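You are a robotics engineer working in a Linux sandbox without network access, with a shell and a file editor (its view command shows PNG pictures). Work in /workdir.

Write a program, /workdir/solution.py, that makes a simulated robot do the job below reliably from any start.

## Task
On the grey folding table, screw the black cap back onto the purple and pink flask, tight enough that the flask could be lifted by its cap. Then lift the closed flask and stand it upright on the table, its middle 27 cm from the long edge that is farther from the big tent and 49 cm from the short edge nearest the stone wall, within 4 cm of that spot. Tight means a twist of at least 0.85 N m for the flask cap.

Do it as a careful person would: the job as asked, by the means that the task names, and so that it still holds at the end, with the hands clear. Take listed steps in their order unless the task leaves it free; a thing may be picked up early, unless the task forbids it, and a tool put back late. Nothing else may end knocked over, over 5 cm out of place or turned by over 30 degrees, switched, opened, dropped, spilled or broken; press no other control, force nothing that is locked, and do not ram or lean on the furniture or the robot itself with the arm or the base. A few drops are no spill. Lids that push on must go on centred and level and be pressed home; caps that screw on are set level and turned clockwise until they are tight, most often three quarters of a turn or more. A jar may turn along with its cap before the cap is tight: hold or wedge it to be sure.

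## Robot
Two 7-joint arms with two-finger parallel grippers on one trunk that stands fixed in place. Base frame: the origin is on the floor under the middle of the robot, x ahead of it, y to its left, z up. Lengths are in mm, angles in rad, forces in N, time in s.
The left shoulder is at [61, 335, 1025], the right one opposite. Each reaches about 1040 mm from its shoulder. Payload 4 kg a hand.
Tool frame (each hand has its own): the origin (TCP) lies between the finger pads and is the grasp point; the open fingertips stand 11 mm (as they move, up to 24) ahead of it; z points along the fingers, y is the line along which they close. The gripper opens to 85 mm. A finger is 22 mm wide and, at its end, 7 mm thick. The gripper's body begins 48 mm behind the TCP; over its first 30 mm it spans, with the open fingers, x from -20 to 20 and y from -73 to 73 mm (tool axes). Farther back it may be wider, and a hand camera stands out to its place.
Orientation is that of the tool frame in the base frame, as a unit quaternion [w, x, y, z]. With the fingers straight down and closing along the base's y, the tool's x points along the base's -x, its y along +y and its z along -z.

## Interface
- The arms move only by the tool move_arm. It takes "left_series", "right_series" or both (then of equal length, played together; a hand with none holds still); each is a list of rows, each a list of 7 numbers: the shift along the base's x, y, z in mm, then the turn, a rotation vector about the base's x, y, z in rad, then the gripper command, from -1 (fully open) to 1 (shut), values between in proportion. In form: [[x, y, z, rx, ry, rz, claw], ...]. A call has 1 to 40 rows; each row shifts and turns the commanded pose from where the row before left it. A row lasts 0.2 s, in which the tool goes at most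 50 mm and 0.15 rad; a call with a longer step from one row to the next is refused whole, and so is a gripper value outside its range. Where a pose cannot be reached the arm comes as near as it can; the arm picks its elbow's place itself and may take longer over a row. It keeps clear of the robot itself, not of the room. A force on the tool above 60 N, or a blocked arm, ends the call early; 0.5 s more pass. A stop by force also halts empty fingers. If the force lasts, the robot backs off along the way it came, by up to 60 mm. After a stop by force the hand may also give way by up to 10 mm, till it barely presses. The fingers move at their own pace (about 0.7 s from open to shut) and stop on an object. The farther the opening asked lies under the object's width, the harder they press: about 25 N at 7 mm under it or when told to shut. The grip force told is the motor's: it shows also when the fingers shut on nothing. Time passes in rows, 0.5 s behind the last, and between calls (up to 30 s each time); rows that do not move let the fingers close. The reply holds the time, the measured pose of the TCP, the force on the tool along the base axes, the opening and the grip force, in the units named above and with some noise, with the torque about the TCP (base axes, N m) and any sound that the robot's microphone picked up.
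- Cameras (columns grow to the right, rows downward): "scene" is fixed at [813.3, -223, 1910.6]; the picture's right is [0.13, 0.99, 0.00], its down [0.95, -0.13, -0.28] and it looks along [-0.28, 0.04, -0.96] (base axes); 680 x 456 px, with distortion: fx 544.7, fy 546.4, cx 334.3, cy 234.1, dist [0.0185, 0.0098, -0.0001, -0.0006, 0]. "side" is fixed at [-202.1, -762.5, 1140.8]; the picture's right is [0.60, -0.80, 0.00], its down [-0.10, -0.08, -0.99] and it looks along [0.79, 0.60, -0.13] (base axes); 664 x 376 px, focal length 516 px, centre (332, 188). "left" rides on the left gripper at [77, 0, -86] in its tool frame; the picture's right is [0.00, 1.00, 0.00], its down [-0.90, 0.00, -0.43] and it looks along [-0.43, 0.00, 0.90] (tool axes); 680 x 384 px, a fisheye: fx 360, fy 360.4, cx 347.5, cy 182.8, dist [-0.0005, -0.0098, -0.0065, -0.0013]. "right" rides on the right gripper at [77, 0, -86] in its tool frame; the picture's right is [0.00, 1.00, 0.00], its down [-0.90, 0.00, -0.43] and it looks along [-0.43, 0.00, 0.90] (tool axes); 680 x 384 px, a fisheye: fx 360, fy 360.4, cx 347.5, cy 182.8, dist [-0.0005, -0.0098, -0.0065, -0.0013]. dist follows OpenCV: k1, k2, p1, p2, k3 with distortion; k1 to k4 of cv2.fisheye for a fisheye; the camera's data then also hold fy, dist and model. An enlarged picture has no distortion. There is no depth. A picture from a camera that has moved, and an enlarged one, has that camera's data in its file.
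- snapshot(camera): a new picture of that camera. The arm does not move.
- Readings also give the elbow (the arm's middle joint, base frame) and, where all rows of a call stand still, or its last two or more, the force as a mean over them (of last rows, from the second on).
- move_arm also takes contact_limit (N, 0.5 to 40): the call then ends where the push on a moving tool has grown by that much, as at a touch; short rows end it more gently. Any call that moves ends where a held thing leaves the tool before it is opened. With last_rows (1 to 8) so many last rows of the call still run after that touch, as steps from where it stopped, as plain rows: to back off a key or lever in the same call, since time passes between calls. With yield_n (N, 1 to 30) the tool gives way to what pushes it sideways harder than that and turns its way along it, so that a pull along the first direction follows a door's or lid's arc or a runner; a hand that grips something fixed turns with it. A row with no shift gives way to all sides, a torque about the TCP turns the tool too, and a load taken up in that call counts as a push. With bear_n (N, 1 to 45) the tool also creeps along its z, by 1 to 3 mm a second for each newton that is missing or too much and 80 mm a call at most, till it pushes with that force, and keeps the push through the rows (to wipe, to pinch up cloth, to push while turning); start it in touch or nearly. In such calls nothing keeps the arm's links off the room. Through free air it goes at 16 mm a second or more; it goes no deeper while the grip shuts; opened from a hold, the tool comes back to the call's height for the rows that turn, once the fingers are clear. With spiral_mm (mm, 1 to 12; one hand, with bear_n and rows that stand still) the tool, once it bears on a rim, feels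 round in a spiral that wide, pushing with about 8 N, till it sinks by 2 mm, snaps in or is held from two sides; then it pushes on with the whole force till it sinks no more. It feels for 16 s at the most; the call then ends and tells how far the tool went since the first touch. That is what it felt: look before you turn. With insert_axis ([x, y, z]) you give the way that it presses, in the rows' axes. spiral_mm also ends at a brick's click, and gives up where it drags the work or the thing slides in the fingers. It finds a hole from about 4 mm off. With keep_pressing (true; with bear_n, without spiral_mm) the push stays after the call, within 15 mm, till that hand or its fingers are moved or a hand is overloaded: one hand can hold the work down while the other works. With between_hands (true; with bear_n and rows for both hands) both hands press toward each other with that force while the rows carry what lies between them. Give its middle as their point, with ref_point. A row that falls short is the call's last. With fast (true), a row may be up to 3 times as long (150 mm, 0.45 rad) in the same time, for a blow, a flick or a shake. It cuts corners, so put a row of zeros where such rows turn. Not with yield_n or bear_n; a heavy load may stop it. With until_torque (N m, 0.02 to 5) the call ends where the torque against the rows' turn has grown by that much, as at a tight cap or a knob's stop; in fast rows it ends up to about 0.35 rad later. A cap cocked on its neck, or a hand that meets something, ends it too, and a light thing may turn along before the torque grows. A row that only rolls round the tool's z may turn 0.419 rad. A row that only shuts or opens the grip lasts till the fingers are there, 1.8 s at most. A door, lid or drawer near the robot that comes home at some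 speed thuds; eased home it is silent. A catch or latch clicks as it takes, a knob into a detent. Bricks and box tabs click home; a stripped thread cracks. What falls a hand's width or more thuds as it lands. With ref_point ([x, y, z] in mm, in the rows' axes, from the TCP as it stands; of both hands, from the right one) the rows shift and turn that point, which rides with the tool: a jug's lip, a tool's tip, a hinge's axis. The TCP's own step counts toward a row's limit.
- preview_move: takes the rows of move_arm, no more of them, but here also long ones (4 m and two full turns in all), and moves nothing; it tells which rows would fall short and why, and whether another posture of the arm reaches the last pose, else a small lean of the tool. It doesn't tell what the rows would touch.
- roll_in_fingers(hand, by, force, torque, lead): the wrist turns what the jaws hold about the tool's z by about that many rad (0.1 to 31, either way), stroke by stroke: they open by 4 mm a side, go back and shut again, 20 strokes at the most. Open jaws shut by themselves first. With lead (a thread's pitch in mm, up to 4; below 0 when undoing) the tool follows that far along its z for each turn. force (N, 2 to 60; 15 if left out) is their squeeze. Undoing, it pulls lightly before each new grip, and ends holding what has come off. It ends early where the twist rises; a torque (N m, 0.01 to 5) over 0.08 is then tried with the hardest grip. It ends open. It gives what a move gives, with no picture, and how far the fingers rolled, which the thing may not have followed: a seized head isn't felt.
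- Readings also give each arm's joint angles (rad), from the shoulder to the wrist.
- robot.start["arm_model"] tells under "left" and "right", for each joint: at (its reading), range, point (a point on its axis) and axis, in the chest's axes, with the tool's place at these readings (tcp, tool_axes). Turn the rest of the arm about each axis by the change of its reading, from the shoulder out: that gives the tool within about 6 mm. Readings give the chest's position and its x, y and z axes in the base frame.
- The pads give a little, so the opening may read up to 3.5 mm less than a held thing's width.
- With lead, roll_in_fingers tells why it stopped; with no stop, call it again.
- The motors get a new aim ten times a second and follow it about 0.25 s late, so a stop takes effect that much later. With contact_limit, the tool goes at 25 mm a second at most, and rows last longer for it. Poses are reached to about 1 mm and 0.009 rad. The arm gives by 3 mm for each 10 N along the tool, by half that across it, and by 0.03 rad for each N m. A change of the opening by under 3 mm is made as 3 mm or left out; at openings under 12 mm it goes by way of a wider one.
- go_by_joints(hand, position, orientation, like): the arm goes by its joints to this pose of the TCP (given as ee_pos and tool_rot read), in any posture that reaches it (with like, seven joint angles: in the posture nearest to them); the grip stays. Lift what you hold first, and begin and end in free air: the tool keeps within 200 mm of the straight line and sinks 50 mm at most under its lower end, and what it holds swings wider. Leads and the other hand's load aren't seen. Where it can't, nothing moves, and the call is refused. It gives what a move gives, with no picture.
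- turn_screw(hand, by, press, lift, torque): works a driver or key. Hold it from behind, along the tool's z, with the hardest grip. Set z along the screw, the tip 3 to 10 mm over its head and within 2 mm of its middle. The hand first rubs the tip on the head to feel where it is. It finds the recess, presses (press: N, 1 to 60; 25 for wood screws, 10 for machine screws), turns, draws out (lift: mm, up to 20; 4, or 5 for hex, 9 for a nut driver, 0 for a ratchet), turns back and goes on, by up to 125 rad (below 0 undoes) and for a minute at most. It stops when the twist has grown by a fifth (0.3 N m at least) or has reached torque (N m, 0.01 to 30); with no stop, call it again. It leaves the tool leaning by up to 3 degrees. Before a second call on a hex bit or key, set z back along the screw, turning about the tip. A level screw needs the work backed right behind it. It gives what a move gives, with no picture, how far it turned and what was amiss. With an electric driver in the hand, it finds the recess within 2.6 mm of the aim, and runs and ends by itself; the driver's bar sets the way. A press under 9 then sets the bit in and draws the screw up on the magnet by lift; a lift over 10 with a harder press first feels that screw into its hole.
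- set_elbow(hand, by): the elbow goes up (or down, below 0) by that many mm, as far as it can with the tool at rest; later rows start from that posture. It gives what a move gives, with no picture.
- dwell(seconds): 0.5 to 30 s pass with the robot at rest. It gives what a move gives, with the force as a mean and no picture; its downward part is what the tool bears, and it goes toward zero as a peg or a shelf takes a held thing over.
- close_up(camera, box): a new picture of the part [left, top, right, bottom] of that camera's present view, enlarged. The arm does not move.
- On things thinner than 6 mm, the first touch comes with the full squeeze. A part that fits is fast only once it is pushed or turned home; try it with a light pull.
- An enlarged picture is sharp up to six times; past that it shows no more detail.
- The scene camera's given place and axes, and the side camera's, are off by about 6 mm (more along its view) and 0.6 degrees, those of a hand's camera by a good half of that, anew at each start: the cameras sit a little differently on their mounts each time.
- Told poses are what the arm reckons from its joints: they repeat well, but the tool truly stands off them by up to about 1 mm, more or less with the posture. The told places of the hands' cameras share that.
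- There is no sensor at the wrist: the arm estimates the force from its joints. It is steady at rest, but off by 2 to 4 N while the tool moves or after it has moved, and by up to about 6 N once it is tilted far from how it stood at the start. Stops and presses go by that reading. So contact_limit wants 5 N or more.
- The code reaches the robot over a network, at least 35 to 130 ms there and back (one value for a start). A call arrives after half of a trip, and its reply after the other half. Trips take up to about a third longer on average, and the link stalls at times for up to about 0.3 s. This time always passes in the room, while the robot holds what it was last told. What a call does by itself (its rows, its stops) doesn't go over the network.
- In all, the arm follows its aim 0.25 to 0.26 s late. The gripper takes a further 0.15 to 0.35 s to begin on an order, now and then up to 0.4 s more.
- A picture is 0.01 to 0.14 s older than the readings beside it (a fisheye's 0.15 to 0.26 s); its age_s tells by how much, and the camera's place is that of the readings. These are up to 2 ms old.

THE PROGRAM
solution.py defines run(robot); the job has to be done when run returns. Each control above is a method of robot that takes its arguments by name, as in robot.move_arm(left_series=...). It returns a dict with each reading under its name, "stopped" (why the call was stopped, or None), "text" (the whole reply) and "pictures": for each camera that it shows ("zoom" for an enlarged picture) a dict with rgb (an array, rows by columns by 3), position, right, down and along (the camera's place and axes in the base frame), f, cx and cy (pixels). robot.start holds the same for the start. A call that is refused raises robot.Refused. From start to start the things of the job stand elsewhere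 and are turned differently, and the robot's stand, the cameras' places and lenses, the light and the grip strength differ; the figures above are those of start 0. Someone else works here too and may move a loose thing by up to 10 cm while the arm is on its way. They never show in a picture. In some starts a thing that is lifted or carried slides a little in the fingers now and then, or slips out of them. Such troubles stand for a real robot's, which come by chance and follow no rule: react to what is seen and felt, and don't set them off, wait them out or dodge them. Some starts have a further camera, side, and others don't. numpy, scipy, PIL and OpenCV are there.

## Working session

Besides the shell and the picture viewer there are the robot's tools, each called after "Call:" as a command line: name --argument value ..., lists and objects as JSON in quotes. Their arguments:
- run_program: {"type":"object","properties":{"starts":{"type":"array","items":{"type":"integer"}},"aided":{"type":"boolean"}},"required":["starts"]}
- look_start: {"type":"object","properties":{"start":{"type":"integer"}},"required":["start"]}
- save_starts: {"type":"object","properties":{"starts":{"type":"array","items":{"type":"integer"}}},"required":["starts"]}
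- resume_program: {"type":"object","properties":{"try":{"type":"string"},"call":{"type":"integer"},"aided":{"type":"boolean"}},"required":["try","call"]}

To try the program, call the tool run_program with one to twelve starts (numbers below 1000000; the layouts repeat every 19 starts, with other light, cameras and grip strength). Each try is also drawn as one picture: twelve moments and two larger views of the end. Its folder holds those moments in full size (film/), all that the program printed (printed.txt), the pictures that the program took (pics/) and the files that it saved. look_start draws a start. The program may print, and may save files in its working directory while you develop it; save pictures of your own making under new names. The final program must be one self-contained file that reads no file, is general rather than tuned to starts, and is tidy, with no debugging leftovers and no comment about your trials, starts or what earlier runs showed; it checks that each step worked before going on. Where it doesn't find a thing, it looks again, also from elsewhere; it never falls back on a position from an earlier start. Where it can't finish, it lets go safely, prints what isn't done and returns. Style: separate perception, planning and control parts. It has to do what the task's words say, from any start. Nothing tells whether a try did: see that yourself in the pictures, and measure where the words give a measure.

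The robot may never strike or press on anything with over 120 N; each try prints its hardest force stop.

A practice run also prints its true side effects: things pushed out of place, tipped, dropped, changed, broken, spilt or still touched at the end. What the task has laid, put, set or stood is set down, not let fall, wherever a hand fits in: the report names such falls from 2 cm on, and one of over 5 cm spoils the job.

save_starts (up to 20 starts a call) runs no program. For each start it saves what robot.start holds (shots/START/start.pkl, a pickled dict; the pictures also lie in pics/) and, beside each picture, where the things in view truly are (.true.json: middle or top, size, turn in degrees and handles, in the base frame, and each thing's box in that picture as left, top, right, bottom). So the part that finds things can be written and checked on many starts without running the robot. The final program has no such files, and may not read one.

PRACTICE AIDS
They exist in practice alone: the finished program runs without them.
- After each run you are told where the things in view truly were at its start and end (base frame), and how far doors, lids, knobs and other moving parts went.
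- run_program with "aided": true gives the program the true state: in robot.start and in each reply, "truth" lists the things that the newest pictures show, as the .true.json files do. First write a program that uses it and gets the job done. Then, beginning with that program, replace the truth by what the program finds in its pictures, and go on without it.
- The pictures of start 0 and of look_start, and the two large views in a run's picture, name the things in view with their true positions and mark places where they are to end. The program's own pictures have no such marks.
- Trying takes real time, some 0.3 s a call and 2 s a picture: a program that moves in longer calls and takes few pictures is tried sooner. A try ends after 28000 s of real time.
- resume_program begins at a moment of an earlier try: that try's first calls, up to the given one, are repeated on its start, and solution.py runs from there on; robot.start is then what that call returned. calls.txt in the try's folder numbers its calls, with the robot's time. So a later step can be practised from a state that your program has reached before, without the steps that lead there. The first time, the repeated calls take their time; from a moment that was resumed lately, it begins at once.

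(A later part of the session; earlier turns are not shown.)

```bash
cd /workdir/runs; grep -v "^#[0-9]* \(preview\|snapshot\|close_up\)" 012_start19/log.txt | cut -c1-230 | sed -n '108,150p' | sed 's/\[(\[652.0, 104.0, 82..0\], 12..0, 0), //'; for s in 20 25 26; do echo == $s; grep -h "PRINT\|twist\|released\|> held\|> mouth\|spiral\|heard" 012_start$s/log.txt | cut -c1-200; done
```

```text
#171 t=261.1 move_arm l [749.1  284.6  771.7   -2.11  -0.08] F [0.1, -0.8, 1.3] Mz -0.08 op 85.1 q7 1.977  ([742.0, 272.0, 735.0], -121.0, 145)]
#172 t=262.8 move_arm l [749.8  285.9  754.5   -2.11  -0.09] F [-0.2, 0.2, 1.5] Mz -0.07 op 85.1 q7 1.972 {'contact_limit': 10} ([742.0, 272.0, 735.0], -121.0, 145)]
#173 t=265.1 move_arm l [750.3  286.   755.    -2.11  -0.09] F [-0.2, 0.5, 0.8] Mz -0.02 op 50.2 q7 1.972  ([742.0, 272.0, 735.0], -121.0, 145)]
#174 t=270.8 move_arm l [669.9  300.2  796.    -0.05   1.15] F [-0.3, -0.5, -0.3] Mz 0.0 op 49.5 q7 1.237  ([696.0, 299.0, 802.0], 178.0, 78)]
#175 t=273.9 move_arm l [670.3  299.9  752.7   -0.05   1.15] F [-2.2, -0.2, 0.7] Mz -0.12 op 49.2 q7 1.216 {'contact_limit': 6} ([697.0, 299.0, 759.0], 177.0, 80)] stopped in row 13 (left hand):
#176 t=275.3 move_arm l [670.3  300.   752.7   -0.05   1.15] F [-1.0, 0.3, 1.5] Mz -0.19 op 49.2 q7 1.211 {'contact_limit': 6} ([697.0, 299.0, 759.0], 178.0, 80)] stopped in row 4 (left hand): t
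#177 t=276.8 move_arm l [670.3  300.   752.7   -0.05   1.15] F [-0.7, 0.1, 1.1] Mz -0.19 op 85.1 q7 1.211  ([728.0, 297.0, 735.0], -4.0, 145)]
#178 t=280.1 move_arm l [ 589.8  319.2 1080.4   -0.     0.7] F [-0.7, 0.5, -0.4] Mz -0.15 op 85.1 q7 2.028  ([728.0, 297.0, 735.0], -4.0, 145)]
   > survey Table(corner=array([476., 692., 720.]), yaw=3.3306690738754696e-16) (595.9580861961185, 859.5628123531537) [651.88 107.92 720.  ] [1.   0.9  0.93]
   > search [704. 300. 735.] [3.92] Cap(middle=array([714.58, 298.07, 730.5 ]), yaw=-0.03330582484364461, tilt=0.0, roll=0.0) [31.66  2.05  3.72 16.4  18.12 27.64] 0.56
#185 t=286.9 move_arm r [552.7  -17.   833.6    0.9    1.47] F [-0.6, -1.4, -2.0] Mz -0.06 op 85.1 q7 0.698  ([728.0, 297.0, 735.0], -4.0, 145)]
   > flask [650.85 102.72 720.  ] [0.99 0.98 0.91]
#191 t=290.1 move_arm r [604.7   44.6  825.9    0.9    1.47] F [-1.1, 0.8, -0.1] Mz -0.47 op 85.1 q7 0.621  ([728.0, 297.0, 735.0], -4.0, 145)]
   > flask [649.72 100.87 720.  ] [0.99 0.96 0.73]
#194 t=293.5 move_arm r [649.2  100.5  817.4    0.9    1.47] F [-0.1, 0.5, -1.7] Mz -0.2 op 85.1 q7 0.574  ([728.0, 297.0, 735.0], -4.0, 145)]
#195 t=295.4 move_arm r [649.9  100.6  818.     0.9    1.47] F [-0.6, 1.1, -1.3] Mz -0.33 op 72.9 q7 0.572  ([728.0, 297.0, 735.0], -4.0, 145)]
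#196 t=300.6 move_arm l [649.8 101.7 974.8   2.2   0. ] F [-1.1, -0.2, 0.8] Mz -0.01 op 85.1 q7 0.216  ([728.0, 297.0, 735.0], -4.0, 145)]
   > mouth [651.6  104.63 937.  ] (18.540252900544797, 72, 72)
#199 t=307.8 move_arm l [714.9  297.9  872.7   -0.03  -0.  ] F [-0.5, 0.3, 0.5] Mz -0.08 op 85.1 q7 2.681  ([728.0, 297.0, 735.0], -4.0, 145)]
   > cap Cap(middle=array([710.61, 297.84, 743.37]), yaw=-0.06089009870576236, tilt=2.5, roll=3.141592653589793) [19.15  4.91  7.1  12.73 11.15 27.05] 0.71
PRINT Setback: the cap is no longer within reach.
#202 t=313.5 move_arm l [ 590.4  319.7 1080.7   -0.     0.7] F [-0.9, -0.5, 0.8] Mz -0.06 op 85.1 q7 2.065  ([728.0, 297.0, 735.0], -4.0, 145)]
#203 t=315.3 move_arm r [650.   100.4  818.     0.9    1.47] F [-0.1, 0.4, -0.7] Mz -0.05 op 72.9 q7 0.571 {'contact_limit': 6} ([728.0, 297.0, 735.0], -4.0, 145)] stopped in row 5 (right hand):
#204 t=316.7 move_arm r [649.9  100.3  818.1    0.9    1.47] F [0.0, 0.8, -0.5] Mz -0.18 op 85.1 q7 0.567  ([728.0, 297.0, 735.0], -4.0, 145)]
#205 t=319.1 move_arm r [581.8   14.2  828.6    0.9    1.47] F [-1.0, 0.8, -2.3] Mz -0.31 op 85.1 q7 0.656  ([728.0, 297.0, 735.0], -4.0, 145)]
#206 t=323.6 move_arm r [ 559.7 -380.9 1120.9    0.5    1. ] F [0.5, 2.1, -1.6] Mz -0.23 op 85.1 q7 0.113  ([728.0, 297.0, 735.0], -4.0, 145)]
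   > survey Table(corner=array([476., 692., 720.]), yaw=3.3306690738754696e-16) (595.9580861961185, 859.5628123531537) [652.24 108.81 720.  ] [1.   0.9  0.93]
   > search [704. 296. 735.] [3.89] Cap(middle=array([714.35, 298.27, 730.5 ]), yaw=-0.04953735088329935, tilt=0.0, roll=0.0) [31.72  3.29  4.51 15.87 16.4  27.1 ] 0.55
#213 t=330.4 move_arm r [553.7  -15.3  833.5    0.9    1.47] F [0.3, 0.6, 0.0] Mz -0.01 op 85.1 q7 0.714  ([728.0, 297.0, 735.0], -4.0, 145)]
   > flask [650.79 102.64 720.  ] [0.99 0.98 0.93]
#219 t=333.4 move_arm r [604.4   43.7  825.     0.9    1.47] F [-0.3, 0.3, -0.8] Mz -0.21 op 85.1 q7 0.641  ([728.0, 297.0, 735.0], -4.0, 145)]
   > flask [649.49 100.35 720.  ] [0.99 0.96 0.73]
#222 t=336.8 move_arm r [649.9  100.9  817.6    0.9    1.48] F [-0.4, 0.6, -0.9] Mz -0.36 op 85.1 q7 0.578  ([728.0, 297.0, 735.0], -4.0, 145)]
#223 t=338.9 move_arm r [650.   100.6  817.4    0.9    1.47] F [0.7, 0.5, -0.5] Mz -0.33 op 72.9 q7 0.578  ([728.0, 297.0, 735.0], -3.0, 145)]
#224 t=344.1 move_arm l [649.3  99.3 975.1   2.2   0. ] F [-0.3, 0.0, 0.6] Mz -0.03 op 85.1 q7 0.246  ([728.0, 297.0, 735.0], -3.0, 145)]
   > mouth [651.75 104.41 937.  ] (18.533162868495648, 72, 72)
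#227 t=351.2 move_arm l [714.5  298.9  873.2   -0.05  -0.  ] F [-0.3, -0.3, 0.7] Mz 0.08 op 85.1 q7 2.71  ([728.0, 297.0, 735.0], -3.0, 145)]
   > cap Cap(middle=array([710.59, 297.66, 743.37]), yaw=-0.05874516784943262, tilt=2.5, roll=3.141592653589793) [19.61  4.58  6.49 12.07 11.37 27.43] 0.71
PRINT Setback: the cap is no longer within reach.
#230 t=356.8 move_arm l [ 590.1  319.4 1079.6    0.     0.7] F [-0.5, -0.3, 0.1] Mz -0.09 op 85.1 q7 2.093  ([728.0, 297.0, 735.0], -3.0, 145)]
#231 t=357.6 move_arm r [650.5  100.2  817.4    0.9    1.48] F [-0.2, -0.5, 5.0] Mz -0.35 op 72.9 q7 0.574 {'contact_limit': 6} ([728.0, 297.0, 735.0], -3.0, 145)]
#232 t=359.4 move_arm r [650.4  100.2  817.3    0.9    1.47] F [0.4, 1.2, 0.2] Mz -0.22 op 85.1 q7 0.574  ([728.0, 297.0, 735.0], -3.0, 145)]
#233 t=361.8 move_arm r [582.2   14.7  824.1    0.9    1.47] F [0.8, 1.7, -1.8] Mz -0.28 op 85.1 q7 0.665  ([728.0, 297.0, 735.0], -3.0, 145)]
== 20
   > mouth [651.31 105.34 937.  ] (18.379988395962776, 72, 72)
   > held 0 0.4999999999999485 0.33352625
   > twist [-0.58 -0.24] 4.346303255769671 [650.6 104.  943.9]
   > twist [0.72 1.  ] 4.425016283959012 [650.8 103.6 943.9]
   > twist [0.84 0.93] 4.515409310810702 [650.9 103.6 943.8]
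   > twist [0.52 0.74] 4.614973697862437 [650.6 104.1 943.9]
   > twist [0.1  0.47] 4.742128413549359 [651.3 104.2 943.7]
   > twist [0.93 1.15] 4.839670427348512 [651.1 103.9 943.8]
   > twist [0.97 1.14] 4.893497632273062 [650.9 104.2 943.8]
   > twist [0.8  0.97] 4.948392747886668 [650.6 103.8 943.7]
   > twist [0.65 0.66] 5.039861996723912 [651.3 103.6 943.9]
   > twist [0.25 0.25] 5.170894903495627 [650.7 102.8 943.8]
   > twist [0.66 0.79] 5.285158685533839 [650.7 102.9 943.7]
   > twist [0.9  0.95] 5.397127630065692 [650.7 103.  943.8]
   > twist [0.63 0.64] 5.479198589446253 [651.1 103.7 943.6]
   > twist [0.34 0.15] 5.60575974072796 [650.5 103.7 943.7]
   > twist [0.39 0.35] 5.727389650650398 [650.7 104.7 944.1]
   > released [0.44 0.26] 5.727389650650398
   > twist [-0.14 -0.45] 0.02667510407617002 [650.  103.5 944.2]
   > twist [1.03 1.03] 0.11304568688259276 [651.7 103.7 944.2]
   > twist [0.91 0.87] 0.16690246055081004 [651.  103.  944.2]
   > twist [0.71 0.81] 0.26117649023566925 [651.  103.7 944.1]
   > twist [0.4  0.14] 0.38713980208645915 [651.4 103.5 944.1]
   > twist [0.65 0.3 ] 0.5035311262175403 [651.2 103.6 944.1]
   > twist [0.83 0.85] 0.6091140418946194 [650.8 103.4 944.1]
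   > twist [0.71 0.9 ] 0.714794798006546 [651.2 103.5 944.1]
   > twist [0.45 0.3 ] 0.8329511252744851 [650.7 102.7 944. ]
   > twist [0.82 0.73] 0.9517393096822279 [650.4 103.1 944.2]
   > twist [1.11 0.95] 1.0467321389026432 [651.  103.3 944.3]
   > twist [0.85 0.79] 1.109042836759564 [650.9 103.7 944.4]
   > twist [0.63 0.41] 1.217963633699115 [650.9 103.3 944.3]
   > twist [0.48 0.16] 1.3496932210971053 [650.9 103.4 944.3]
   > twist [0.85 0.82] 1.4493493054123117 [651.  103.8 944.5]
   > twist [1.12 0.87] 1.5481879519507453 [650.9 103.5 944.2]
   > twist [1.03 0.8 ] 1.6130878561958526 [650.5 103.6 944.2]
   > twist [0.55 0.42] 1.703663521754884 [650.9 103.9 944.6]
   > twist [ 0.22 -0.22] 1.8361615648296166 [651.  103.7 944.5]
   > twist [1.06 0.96] 1.9283351511080822 [651.4 104.3 944.4]
   > twist [1.04 0.7 ] 1.9911052168165675 [651.9 104.  944.1]
   > twist [0.8  0.46] 2.0828837117172116 [651.7 103.9 943.9]
   > twist [0.89 0.8 ] 2.212606531136626 [650.8 103.4 944.2]
   > twist [0.69 0.36] 2.311578502245792 [650.6 102.8 944.4]
   > twist [ 0.16 -0.15] 2.44807818118447 [650.9 102.9 944.5]
   > twist [0.98 0.77] 2.542829050766335 [651.7 102.8 944.3]
   > twist [1.09 0.92] 2.6270679981433194 [652.3 102.8 944.4]
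   > twist [1.03 0.54] 2.697211522601544 [653.2 102.7 944.5]
   > twist [1.19 1.05] 2.7971942887361294 [653.1 102.5 944.6]
   > twist [1.2  0.96] 2.841218359143703 [652.4 101.7 944.9]
   > twist [1.11 0.94] 2.8872648751780536 [651.9 101.3 944.8]
   > twist [0.88 0.82] 2.9415609218279988 [652.2 101.1 944.9]
   > twist [0.62 0.33] 3.052503717824956 [651.8 100.5 944.9]
   > twist [0.48 0.06] 3.1722533281020686 [652.2 101.1 945. ]
   > released [0.49 0.21] 8.899642978752468
   > twist [-0.09 -0.17] 0.026263638374427523 [652.4  97.7 944.3]
   > twist [1.07 0.92] 0.11115435605181939 [652.6  97.5 944.3]
   > twist [0.91 0.65] 0.1776660350783527 [652.1  96.9 944.4]
   > twist [1.02 0.97] 0.2896307880305156 [652.   97.2 944.5]
   > twist [0.69 0.67] 0.3624678469750659 [652.2  96.9 944.6]
   > twist [0.52 0.68] 0.4833371697548717 [651.7  96.9 944.6]
   > twist [1.38 1.16] 0.5817711987736751 [651.6  96.2 944.6]
   > released [1.22 1.01] 9.481414177526142
PRINT Done: the cap is tight and the flask stands on its spot.
PRINT clock 338.9
== 25
   > mouth [651.39 105.1  937.  ] (18.306890426267678, 69, 72)
   > held 0 -0.30000000000004867 0.26736873
   > held 2 -1.2000000000000455 0.47881466
#72 t=126.6 move_arm l [651.7 106.5 947.2   2.2  -0. ] F [-0.8, 0.1, 1.2] Mz 0.05 op 49.6 q7 -2.505 {'bear_n': 8, 'spiral_mm': 5} [([652.0, 105.0, 829.0], -34.0, 0), ([658.0, 98.0, 950.0], -53.0, 0)] 
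   > twist [-0.35 -0.46] 4.322994978012439 [651.2 104.6 944.2]
   > twist [0.85 0.8 ] 4.407140318013799 [651.9 104.7 944.2]
   > twist [0.91 0.74] 4.5046422181539185 [652.1 104.4 944.1]
   > twist [0.64 0.59] 4.613083770793988 [651.6 104.6 944.3]
   > twist [0.13 0.24] 4.7478059017156236 [651.9 104.7 944.2]
   > twist [1.19 0.89] 4.841515126309686 [651.6 104.6 944.3]
   > twist [1.17 1.04] 4.892932701673777 [651.9 104.2 944.2]
   > twist [0.78 0.78] 4.933728456704039 [652.4 104.6 944.2]
   > twist [0.9  0.71] 5.0597190604888524 [651.6 104.3 944.4]
   > twist [0.41 0.55] 5.174573792868008 [651.4 104.  944.4]
   > twist [0.02 0.22] 5.292689523790719 [651.2 104.2 944.3]
   > twist [1.12 0.84] 5.396669410041879 [651.9 104.6 944.5]
   > twist [0.75 0.63] 5.460771474014567 [651.3 104.6 944.2]
   > twist [0.51 0.36] 5.593354478510288 [651.3 104.9 944.2]
   > twist [0.26 0.11] 5.722920652876848 [651.2 104.2 944.2]
   > twist [1.01 0.96] 5.823356805151615 [652.2 105.  944.6]
   > released [1.17 1.08] 5.823356805151615
   > twist [-0.14 -0.16] 0.014553042082255607 [652.5 104.9 942.9]
   > twist [0.94 1.01] 0.10630917649460725 [653.1 105.1 942.9]
   > twist [0.74 0.99] 0.18031545127217663 [652.3 103.9 943.1]
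   > twist [0.46 0.49] 0.2828546367203597 [652.6 104.9 942.8]
   > twist [0.06 0.32] 0.4063179694300737 [652.5 104.6 943. ]
   > twist [0.88 1.15] 0.5056230373174239 [653.  104.8 943. ]
   > twist [0.76 1.27] 0.563946096440726 [652.7 103.8 942.7]
   > twist [0.57 0.89] 0.6322599375889247 [652.  105.3 942.9]
   > twist [0.8  1.01] 0.7476278643152662 [652.8 104.3 943.2]
   > twist [0.59 0.69] 0.834828856042214 [652.5 104.5 943.3]
   > twist [0.64 0.9 ] 0.9510853440886399 [652.1 105.  943. ]
   > twist [0.5  0.77] 1.0812758115583896 [652.1 104.8 943.2]
   > twist [0.22 0.21] 1.2043643407803009 [652.2 105.3 943. ]
   > twist [1.03 1.06] 1.3024470275365356 [652.1 104.5 943.2]
   > twist [1.01 1.14] 1.3552476506124447 [651.9 104.6 943.3]
   > twist [0.9  1.02] 1.4040693409775455 [652.4 104.7 943.2]
   > twist [0.54 0.84] 1.4817542578546323 [652.8 104.9 943.2]
   > twist [0.3  0.33] 1.6110622848960268 [652.9 105.5 943. ]
   > twist [0.23 0.35] 1.7299785646473804 [652.7 104.7 943.3]
   > twist [0.84 1.15] 1.8355884343721303 [652.9 105.  943.2]
   > twist [0.6 0.6] 1.9065129787602388 [652.8 104.8 943.2]
   > twist [0.36 0.54] 2.035539879993078 [653.1 104.8 943.2]
   > twist [-0.08  0.16] 2.166042565908098 [652.5 104.7 943.4]
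   > twist [0.93 1.  ] 2.2582311329087847 [652.4 104.2 943.4]
   > twist [0.99 0.96] 2.3331609498342485 [652.4 104.1 943.5]
   > twist [0.79 1.14] 2.407822743894918 [652.6 105.  943.5]
   > twist [0.67 0.66] 2.4860669639718367 [653.3 105.4 943.4]
   > twist [0.03 0.13] 2.618234264350224 [652.1 103.9 943.3]
   > twist [0.77 0.91] 2.7082516508972843 [652.1 104.7 943.5]
   > twist [0.41 0.18] 3.116856993414406 [652.8 104.6 943.2]
   > released [0.62 0.17] 8.94021379856602
   > twist [-0.37 -0.28] 0.020859981111184533 [653.4 104.2 942.5]
   > twist [0.81 0.91] 0.10385093170917431 [653.8 104.  942.5]
   > twist [0.36 0.57] 0.19873798877240018 [653.8 103.9 942.5]
   > twist [0.42 0.55] 0.33173429270551874 [653.7 104.1 942.5]
   > twist [0.23 0.09] 0.46057806860394407 [653.4 103.9 942.6]
   > twist [0.98 1.  ] 0.5554219260426614 [653.9 103.7 942.4]
   > twist [0.81 0.76] 0.6298364776471232 [653.2 103.5 942.8]
   > twist [0.38 0.4 ] 0.7451910615152315 [653.3 103.9 942.5]
   > twist [ 0.17 -0.04] 0.8764192629704819 [653.  103.9 942.4]
   > twist [0.53 0.57] 0.9758054843893069 [653.5 103.8 942.5]
   > twist [0.71 0.73] 1.1003315118370922 [652.9 103.9 942.4]
   > twist [0.38 0.41] 1.223455378934198 [653.  104.1 942.3]
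   > twist [0.04 0.23] 1.3583892466563754 [653.  104.1 942.4]
   > twist [0.88 0.95] 1.453226404837786 [653.8 104.5 942.4]
   > twist [0.68 0.81] 1.5442319212305242 [653.3 103.9 942.5]
   > twist [0.46 0.39] 1.6670720428471633 [653.  104.4 942.5]
   > twist [0.09 0.02] 1.801240370398542 [652.9 104.1 942.4]
   > twist [0.89 0.92] 1.8944749498142275 [653.1 104.4 942.3]
   > twist [0.66 0.82] 3.104720820195679 [653.4 104.5 942.1]
   > released [0.8  1.21] 12.0449346187617
   > twist [-0.03 -0.02] 0.03104076296893893 [653.  104.7 942.3]
   > twist [1.07 1.23] 0.1115798366871264 [653.8 104.2 942.7]
   > twist [0.93 1.01] 0.1407025681411655 [653.8 104.6 942.7]
   > twist [0.89 0.69] 0.22482323738507853 [653.5 104.8 942.4]
   > twist [0.56 0.7 ] 0.33998323348493414 [653.3 104.4 942.5]
   > twist [ 0.17 -0.07] 0.4742177417088412 [654.  104.6 942.1]
   > twist [0.98 1.  ] 0.5663495089912749 [653.7 103.8 942.5]
   > twist [0.88 0.86] 0.6352855142590506 [653.2 104.1 942.6]
   > twist [0.77 0.91] 0.7306762771735928 [653.7 104.  942.3]
   > twist [0.47 0.61] 0.8427470457037802 [653.5 104.7 942.4]
   > twist [0.35 0.38] 0.9608468732580182 [653.3 104.7 942.5]
   > twist [0.94 0.99] 1.0614841127754582 [653.4 104.5 942.4]
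   > twist [0.99 1.04] 1.13642860289877 [653.4 104.5 942.5]
   > twist [0.92 0.88] 1.2028711804573426 [653.2 104.8 942.4]
   > twist [0.33 0.42] 1.2963402245250213 [653.5 104.4 942.3]
   > twist [0.68 0.48] 1.4159400458630371 [653.6 104.7 942.4]
   > twist [0.94 1.05] 1.5163780329205487 [653.4 105.  942.3]
   > twist [0.67 0.83] 1.5873892205002433 [653.  104.7 942.5]
   > twist [0.54 0.63] 1.714693808627195 [653.2 104.8 942.4]
   > twist [0.18 0.05] 1.844404183028653 [653.4 105.  942.4]
   > twist [1.01 1.04] 1.9394984284485783 [653.1 104.5 942.4]
   > twist [0.87 0.89] 1.9996706748106736 [652.5 103.9 942.5]
   > twist [0.61 0.72] 2.0971105974492406 [653.7 105.  942.2]
   > twist [0.23 0.17] 2.2295905859841367 [653.3 105.  942.3]
   > twist [0.65 0.68] 2.3402543502203446 [653.8 104.8 942.3]
   > twist [0.87 0.88] 2.453369738916326 [653.4 104.8 942.4]
   > twist [0.79 0.99] 2.5499664650115124 [654.1 104.9 942.3]
   > twist [0.14 0.22] 2.646143767937496 [653.4 104.4 942.4]
   > twist [0.34 0.45] 2.766160515150649 [653.1 104.7 942.5]
   > twist [0.06 0.14] 2.802124981753932 [652.4 104.2 942.3]
   > twist [1.37 1.12] 2.8823193552249373 [652.5 103.8 942.4]
   > released [1.35 1.04] 14.927253973986637
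PRINT Done: the cap is tight and the flask stands on its spot.
PRINT clock 432.6
== 26
   > mouth [656.28 103.34 937.  ] (18.73896939148903, 70, 72)
   > held 0 -0.20000000000004903 0.2596228
   > twist [-0.5  -0.31] 4.447397280040657 [656.7 103.6 939.8]
   > twist [0.8  1.02] 4.528854826117181 [656.8 104.1 939.8]
   > twist [0.98 1.26] 4.606840134661119 [656.8 103.6 939.7]
   > twist [1.1  1.33] 4.64100529283928 [656.9 103.7 939.7]
   > twist [1.02 1.39] 4.666293856027883 [656.8 103.6 939.7]
   > twist [1.02 1.39] 4.693487647879593 [656.9 103.5 939.8]
   > twist [1.07 1.46] 4.729548947901167 [657.2 103.6 939.9]
   > released [1.17 1.12] 4.729548947901167
PRINT Done: the cap is tight and the flask stands on its spot.
PRINT clock 179.2
```

```bash
cd /workdir/runs/012_start19; ls v*.png | tr '\n' ' '; cat calls.txt | sed -n '68,72p;146,148p'
```

```text
v004_right.png v005_right.png v006_left.png v007_left.png v008_right.png v009_left.png v010_left.png v011_right.png v016_right.png v019_left.png v023_left.png v032_right.png v033_left.png v034_left.png v035_right.png v039_right.png v045_right.png v053_right.png v058_left.png v061_left.png v064_left.png v069_left.png v078_right.png v079_left.png v080_left.png v081_right.png v082_left.png v083_right.png v087_right.png v088_left.png v092_right.png v093_left.png v094_left.png v095_right.png v100_right.png v103_left.png v107_left.png v117_right.png v118_left.png v119_left.png v120_right.png v124_right.png v130_right.png v135_left.png v138_left.png v141_left.png v146_left.png v155_right.png v156_left.png v157_left.png v158_right.png v163_right.png v166_left.png v170_left.png v180_right.png v181_left.png v182_left.png v183_right.png v187_right.png v193_right.png v198_left.png v201_left.png v208_right.png v209_left.png v210_left.png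 v211_right.png v215_right.png v221_right.png v226_left.png v229_left.png v236_right.png v237_left.png v238_left.png v239_right.png v243_right.png v249_right.png v254_left.png v257_left.png v264_right.png v265_left.png v266_left.png v267_right.png v271_right.png v277_right.png v282_left.png v285_left.png v292_right.png v293_left.png v294_left.png v295_right.png v299_right.png v305_right.png v310_left.png v313_left.png v320_right.png v321_left.png v322_left.png v323_right.png v327_right.png v333_right.png v338_left.png v341_left.png 68 112.0 s dwell
69 112.1 s close_up
70 114.3 s move_arm
71 116.3 s move_arm
72 120.1 s move_arm
146 223.6 s close_up
147 225.4 s move_arm
148 227.4 s move_arm
```

```bash
cd /workdir/dev; wc -l src/*; cat src/00_head.py src/10_geom.py src/20_view.py
```

```text
   41 src/00_head.py
   55 src/10_geom.py
  122 src/20_view.py
   70 src/21_fingers.py
   58 src/22_table.py
   68 src/23_flask.py
  117 src/24_cap.py
  209 src/30_plan.py
  186 src/40_control.py
  370 src/50_job.py
 1296 total
"""Screw the black cap onto the flask, then stand the flask on its spot on the table.

The right hand holds and carries the flask from the side; the left hand fetches the
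cap and turns it from above. Lengths are in mm and angles in rad, in the base frame.
"""
from copy import copy
from dataclasses import dataclass, replace
from itertools import islice, product

import cv2
import numpy as np
from scipy.ndimage import map_coordinates
from scipy.optimize import least_squares, minimize
from scipy.spatial.transform import Rotation

# The task
FROM_LONG_EDGE = 270
FROM_SHORT_EDGE = 490
SPOT_TOLERANCE = 40
TIGHT_TWIST = 0.85

# Sizes of the things. Profiles are lists of (radius, height).
TABLE_HEIGHT = 720.0
TABLE_SIZE = np.array([800.0, 1376.0])
FLASK_PROFILE = [(33, 0), (37.3, 15), (37.3, 165), (33.2, 185), (20.9, 196), (20.9, 217)]
FLASK_RADIUS = 37.3
FLASK_HEIGHT = 217.0
MOUTH_RADIUS = 18.3
CAP_RADIUS = 25.0
CAP_HEIGHT = 21.0
CAP_LOOP = [(-13, 19), (23, 52), (34, 48), (39.5, 41), (23, 18)]
CAP_SINKS = 14.0
THREAD_PITCH = 4.0

# The gripper, in tool axes
FULL_OPENING = 85.0
CAMERA_PLACE = np.array([77.0, 0.0, -86.0])
CAMERA_AIM = np.array([-0.43, 0.0, 0.903])
UP = np.array([0.0, 0.0, 1.0])


# ======================================================================================
# Geometry
# ======================================================================================

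def wrap(angle):
    return (angle + np.pi) % (2 * np.pi) - np.pi


def heading(azimuth):
    return np.array([np.cos(azimuth), np.sin(azimuth), 0.0])


def bearing(vector):
    return np.arctan2(vector[1], vector[0])


def gap(a, b):
    """Level distance between two points."""
    return float(np.hypot(a[0] - b[0], a[1] - b[1]))


def turn(axis, angle):
    """Matrix of a turn about a unit axis."""
    x, y, z = axis
    cross = np.array([[0, -z, y], [z, 0, -x], [-y, x, 0]])
    return np.eye(3) + np.sin(angle) * cross + (1 - np.cos(angle)) * cross @ cross


def ring(radius, height, count=36):
    angles = np.linspace(0, 2 * np.pi, count, endpoint=False)
    return np.column_stack([radius * np.cos(angles), radius * np.sin(angles),
                            np.full(count, float(height))])


def tool_axes(azimuth, lean):
    """Jaws level, fingers leaning from straight down toward the azimuth, camera on top."""
    z = np.sin(lean) * heading(azimuth) - np.cos(lean) * UP
    x = np.cos(lean) * heading(azimuth) + np.sin(lean) * UP
    return np.column_stack([x, np.cross(z, x), z])


def pose_at(point, azimuth, lean):
    """A hand pose is the array [x, y, z, azimuth, lean]."""
    return np.r_[point, azimuth, lean]


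def raised(pose, height):
    return pose + [0, 0, height, 0, 0]


def backed(pose, distance):
    """The pose drawn back along the fingers."""
    return pose_at(pose[:3] - distance * tool_axes(*pose[3:])[:, 2], *pose[3:])


# ======================================================================================
# Perception
# ======================================================================================

class View:
    """One picture with its camera model."""

    def __init__(self, picture):
        self.rgb = picture["rgb"]
        self.position = np.array(picture["position"], float)
        self.axes = np.array([picture[k] for k in ("right", "down", "along")], float)
        self.focal = np.array([picture["f"], picture.get("fy", picture["f"])], float)
        self.centre = np.array([picture["cx"], picture["cy"]], float)
        self.fisheye = picture.get("model") == "fisheye"
        self.dist = np.array(picture.get("dist", np.zeros(5)), float)
        self.value = cv2.GaussianBlur(self.rgb.max(axis=2).astype(np.float32), (0, 0), 0.8)
        self.size = np.array(self.value.shape[::-1])
        self.hidden = np.zeros(self.value.shape, bool)

    def project(self, points):
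        x, y, z = np.moveaxis((points - self.position) @ self.axes.T, -1, 0)
        across = np.hypot(x, y) + 1e-9
        if self.fisheye:
            radius, terms = np.minimum(np.arctan2(across, z), 1.4), self.dist
        else:
            radius, terms = across / np.maximum(z, 0.3 * across), self.dist[[0, 1, 4]]
        radius = radius * np.polyval([*terms[::-1], 1.0], radius ** 2)
        return np.stack([x, y], -1) * (radius / across)[..., None] * self.focal + self.centre

    def on_level(self, pixel, height):
        """Where the ray through a pixel meets a level plane; None if it doesn't."""
        point = ((np.asarray(pixel, float) - self.centre) / self.focal).reshape(1, 1, 2)
        undistort = cv2.fisheye.undistortPoints if self.fisheye else cv2.undistortPoints
        ray = np.r_[undistort(point, np.eye(3), self.dist).ravel(), 1.0] @ self.axes
        reach = (height - self.position[2]) / (ray[2] or 1e-9)
        return self.position + reach * ray if reach > 0 else None

    def scale_at(self, point):
        """Pixels to the millimetre at a point."""
        return self.focal[0] / np.linalg.norm(point - self.position)

    def sample(self, pixels, image=None):
        image = self.value if image is None else image
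        return map_coordinates(image, [pixels[..., 1], pixels[..., 0]], order=1, mode="nearest")

    def pick(self, pixels, image):
        """Like sample, but from the nearest pixel."""
        index = np.clip(np.rint(pixels).astype(int), 0, self.size - 1)
        return image[index[..., 1], index[..., 0]]

    def shows(self, pixels, margin=3):
        inside = np.all((pixels >= margin) & (pixels < self.size - margin), axis=-1)
        return inside & ~self.pick(pixels, self.hidden)

    def edges(self, blur):
        """For each pixel a vector toward the brighter side, near unit length on sharp edges."""
        smooth = cv2.GaussianBlur(np.log(self.value + 10), (0, 0), blur)
        slope = np.stack(np.gradient(smooth)[::-1], -1) * (blur + 0.8)
        slope[self.hidden] = 0
        return slope / (np.linalg.norm(slope, axis=-1, keepdims=True) + 0.1)

    def hulls(self, parts):
        """Outlines in the picture of the convex parts of a thing."""
        return [cv2.convexHull(self.project(part).astype(np.float32))[:, 0] for part in parts]

    def silhouette(self, parts):
        mask = np.zeros(self.value.shape, np.uint8)
        for hull in self.hulls(parts):
            cv2.fillConvexPoly(mask, np.round(hull).astype(np.int32), 1)
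        return mask > 0

    def outline(self, parts, spacing):
        """Evenly spaced pixels on a thing's outline, and the outward normals there."""
        hulls = self.hulls(parts)
        pixels, normals = [], []
        for hull in hulls:
            sides = np.roll(hull, -1, axis=0) - hull
            lengths = np.linalg.norm(sides, axis=1) + 1e-9
            ends = np.cumsum(lengths)
            steps = np.arange(0, ends[-1] - 1e-3, spacing)
            side = np.searchsorted(ends, steps)
            along = sides[side] / lengths[side, None]
            pixels.append(hull[side] + along * (steps - (ends - lengths)[side])[:, None])
            normals.append(along[:, ::-1] * [1, -1])
        pixels, normals = np.vstack(pixels), np.vstack(normals)
        outer = outside_distance(hulls, pixels) > -0.05
        return pixels[outer], normals[outer]


def outside_distance(hulls, pixels):
    """Signed distances of pixels from the outline of some convex polygons, positive outside."""
    distance = np.full(len(pixels), np.inf)
    for hull in hulls:
        sides = np.roll(hull, -1, axis=0) - hull
        normals = sides[:, ::-1] * [1, -1] / (np.linalg.norm(sides, axis=1)[:, None] + 1e-9)
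        distance = np.minimum(distance, (pixels @ normals.T - np.sum(hull * normals, 1)).max(1))
    return distance


def blobs(mask, least_area):
    """The connected parts of a mask, largest first, as (mask, area, middle pixel)."""
    count, labels, stats, middles = cv2.connectedComponentsWithStats(mask.astype(np.uint8))
    areas = stats[:, cv2.CC_STAT_AREA]
    order = sorted(range(1, count), key=lambda k: -areas[k])
    return [(labels == k, areas[k], middles[k]) for k in order if areas[k] >= least_area]


def border_pixels(view, mask, most=240):
    """Points on the outer border of a mask, where the view shows it."""
    fine = cv2.resize(mask.astype(np.uint8) * 255, None, fx=2, fy=2) > 127
    contours, _ = cv2.findContours(fine.astype(np.uint8), cv2.RETR_EXTERNAL,
                                   cv2.CHAIN_APPROX_NONE)
    pixels = np.vstack(contours)[:, 0] / 2.0 - 0.25
    pixels = pixels[view.shows(pixels)]
    return pixels[::len(pixels) // most + 1]


def square_of_shifts(reach, count):
    offsets = np.linspace(-reach, reach, count)
    return np.stack(np.meshgrid(offsets, offsets), -1).reshape(-1, 1, 2)
```

```bash
cd /workdir/dev; cat src/21_fingers.py src/22_table.py src/23_flask.py
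```

```text
def fit(residuals, start, loss="cauchy", scale=1.5):
    """Robust least squares over parameters that are all about millimetres."""
    def slopes(x):
        base = residuals(x)
        return np.column_stack([(residuals(x + 0.1 * e) - base) / 0.1 for e in np.eye(len(x))])

    return least_squares(residuals, start, slopes, loss=loss, f_scale=scale, max_nfev=20,
                         xtol=1e-4, ftol=1e-3)


def edge_shift(view, outline, side, reach):
    """Shift that lays an outline on the edge of a dark thing, and the edge's contrast."""
    along = np.gradient(outline, axis=0)
    outward = side * along[:, ::-1] * [-1, 1] / np.linalg.norm(along, axis=1)[:, None]
    step = max(1.2, reach / 15) * outward
    shifts = square_of_shifts(reach, 41)
    outside, inside = view.sample(outline + shifts + step), view.sample(outline + shifts - step)
    contrast = np.tanh(2 * (outside - inside) / np.percentile(view.value, 60)).mean(axis=1)
    return shifts[np.argmax(contrast), 0], contrast.max()


# ---- The hand cameras' mounts ---------------------------------------------------------

def pad_outline(side, opening):
    """Points along the outline of an open finger pad, as the hand's camera sees it."""
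    corners = np.array([(11, 6.5, -8), (11, 6.5, 8), (9.5, 6.5, 10.2), (9.5, 0, 10.2), (7, 0, 11),
                        (-7, 0, 11), (-9.8, 0, 9.8), (-11, 0, 7), (-11, 0, -22)])
    corners = (corners + [0, opening / 2, 0]) * [1, side, 1]
    length = np.r_[0, np.cumsum(np.linalg.norm(np.diff(corners, axis=0), axis=1))]
    steps = np.arange(0, length[-1], 1.0)
    return np.column_stack([np.interp(steps, length, column) for column in corners.T])


def remounted(view, axes, mount):
    """A hand camera's view, with the shift (tool axes) and roll of its mount put in."""
    moved = copy(view)
    moved.position = view.position + axes @ mount[:3]
    moved.axes = view.axes @ turn(axes @ CAMERA_AIM, mount[3]).T
    return moved


def measure_mount(view, tcp, axes, opening):
    """How far a hand's camera sits from its told place; None if the pads don't stand out."""
    pads = np.array([tcp + pad_outline(side, opening) @ axes.T for side in (-1, 1)])

    def outlines(mount):
        return remounted(view, axes, mount).project(pads)

    mount = np.zeros(4)
    for reach in (45, 12, 4):
        seen = outlines(mount)
        found = [edge_shift(view, line, side, reach) for line, side in zip(seen, (-1, 1))]
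        aim = seen.mean(axis=1) + [shift for shift, _ in found]
        mount = least_squares(lambda m: np.ravel(outlines(m).mean(axis=1) - aim), mount,
                              x_scale=[1, 1, 1, 0.01]).x
    sound = min(contrast for _, contrast in found) > 0.25 and abs(mount[3]) < 0.03
    return mount if sound else None


def hand_view(picture, tcp, axes, opening, mount):
    """The view of a hand's camera, with its mount put right and its own fingers marked."""
    view = remounted(View(picture), axes, mount)
    inner = opening / 2
    sections = [(12, inner - 1, inner + 8, 12), (12, inner - 1, inner + 16, -20),
                (18, inner - 6, inner + 26, -40), (20, inner - 10, 75, -60)]
    finger = np.array([(sign * x, y, z) for x, *ys, z in sections for y in ys for sign in (-1, 1)])
    view.hidden = view.silhouette([tcp + (finger * [1, side, 1]) @ axes.T for side in (-1, 1)])
    return view


# ---- The table ------------------------------------------------------------------------

@dataclass
class Table:
    """The tent stands beyond the table as the robot sees it, the stone wall to its left."""
    corner: np.ndarray
    yaw: float

    def point(self, from_near_edge, from_left_edge):
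        return (self.corner + from_near_edge * heading(self.yaw)
                + from_left_edge * heading(self.yaw - np.pi / 2))

    def margin(self, points):
        """How far points lie inside the edges of the top."""
        inside = (points - self.corner) @ np.column_stack([heading(self.yaw),
                                                           heading(self.yaw - np.pi / 2)])
        return np.minimum(inside, TABLE_SIZE - inside).min(axis=-1)


def table_grid(step):
    """Points at the height of the table top, all over the space before the robot."""
    x, y = np.meshgrid(np.arange(200, 1600, step), np.arange(-1100, 1100, step), indexing="ij")
    return np.stack([x, y, np.full(x.shape, TABLE_HEIGHT)], -1)


def find_table(views):
    """Fits the top's rectangle to the steps in brightness round it; None if they are weak."""
    step = 4.0
    grid = table_grid(step)
    rises = np.zeros(grid.shape)
    for view in views:
        pixels = view.project(grid)
        grey = view.sample(pixels, np.log(cv2.medianBlur(view.rgb.min(axis=2), 5) + 15.0))
        slope = np.stack(np.gradient(cv2.GaussianBlur(grey, (0, 0), 1.0)), -1)
        slope /= np.linalg.norm(slope, axis=-1, keepdims=True) + 0.1
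        rises[..., :2] += slope * view.shows(pixels)[..., None]
    points, rises = grid.reshape(-1, 3), rises.reshape(-1, 3)

    def opposite_edges(azimuth, width):
        inward = heading(azimuth)
        offsets = points @ inward / step
        first = np.floor(offsets.min())
        profile = np.bincount(np.round(offsets - first).astype(int), rises @ inward) * step
        profile = np.convolve(profile, [0.25, 0.5, 0.25], "same")
        apart = round(width / step)
        score = profile[:-apart] - profile[apart:]
        best = np.argmax(score)
        return score[best], profile[best], (first + best) * step * inward

    yaw = max(np.arange(-0.4, 0.4, 0.01), key=lambda a: opposite_edges(a, TABLE_SIZE[0])[0])
    _, near_strength, near = opposite_edges(yaw, TABLE_SIZE[0])
    _, left_strength, left = opposite_edges(yaw - np.pi / 2, TABLE_SIZE[1])
    DEBUG['table'] = near_strength, left_strength
    if min(near_strength, left_strength) < 250:
        return None
    return Table(near + left + TABLE_HEIGHT * UP, yaw)


# ---- The flask ------------------------------------------------------------------------

FLASK_PARTS = [np.vstack([ring(*low), ring(*high)])
               for low, high in zip(FLASK_PROFILE, FLASK_PROFILE[1:])]


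def purple_mask(view):
    red, green, blue = np.moveaxis(cv2.GaussianBlur(view.rgb.astype(np.float32), (0, 0), 1), -1, 0)
    both = (red + blue) / 2
    mask = (both - green) / (both + 10) > 0.2
    return cv2.morphologyEx(mask.astype(np.uint8), cv2.MORPH_OPEN, np.ones((3, 3))) > 0


def find_flask(view):
    """The middle of the foot of the flask, if the view shows it standing on the table."""
    found = blobs(purple_mask(view), 300)
    guess = view.on_level(found[0][2], TABLE_HEIGHT + FLASK_HEIGHT / 2) if found else None
    if guess is None:
        return None
    mask = np.any([blob for blob, area, _ in found if area > 0.1 * found[0][1]], axis=0)
    pixels = border_pixels(view, mask)
    if len(pixels) < 60:
        return None

    def parts(place):
        return [part + np.r_[place, TABLE_HEIGHT] for part in FLASK_PARTS]

    def residuals(place):
        error = outside_distance(view.hulls(parts(place)), pixels)
        return np.where(error > 0, error, 0.5 * error)

    place = fit(residuals, fit(residuals, guess[:2], scale=8).x, scale=1).x
    foot = np.r_[place, TABLE_HEIGHT]
    shape, mask = view.silhouette(parts(place)) & ~view.hidden, mask & ~view.hidden
    shared = np.sum(shape & mask)
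    DEBUG['flask'] = np.array([shared / mask.sum(), shared / max(1, shape.sum()), np.mean(np.abs(residuals(place)) < 2)])
    sound = shared > 0.9 * mask.sum() and shared > 0.6 * shape.sum()
    return foot if sound else None


def without_flask(view, foot):
    """The view with the flask marked as hiding what lies behind it."""
    marked = copy(view)
    marked.hidden = view.hidden | view.silhouette([foot + part * [1.12, 1.12, 1.02]
                                                   for part in FLASK_PARTS])
    return marked


def find_mouth(view, foot):
    """The middle of the open mouth, seen from close above; None if it doesn't show."""
    middle = foot + FLASK_HEIGHT * UP
    purple = purple_mask(view)
    radii = np.arange(8, 32, 0.1)
    for _ in range(3):
        spokes = view.project(middle + ring(1, 0, 72)[:, None] * radii[:, None])
        on_rim = view.sample(spokes, purple.astype(np.float32)) > 0.5
        met = on_rim.any(axis=1) & ~on_rim[:, 0]
        if met.sum() < 36:
            return None
        edge = middle + (ring(1, 0, 72) * radii[on_rim.argmax(axis=1)][:, None])[met]
        circle = fit(lambda c: np.linalg.norm(edge[:, :2] - c[:2], axis=1) - c[2],
                     np.r_[middle[:2], MOUTH_RADIUS], scale=0.3)
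        middle = np.r_[circle.x[:2], middle[2]]
    DEBUG['mouth'] = circle.x[2], np.sum(np.abs(circle.fun) < 0.7), met.sum()
    sound = abs(circle.x[2] - MOUTH_RADIUS) < 1.5 and np.sum(np.abs(circle.fun) < 0.7) > 36
    return middle if sound else None
```

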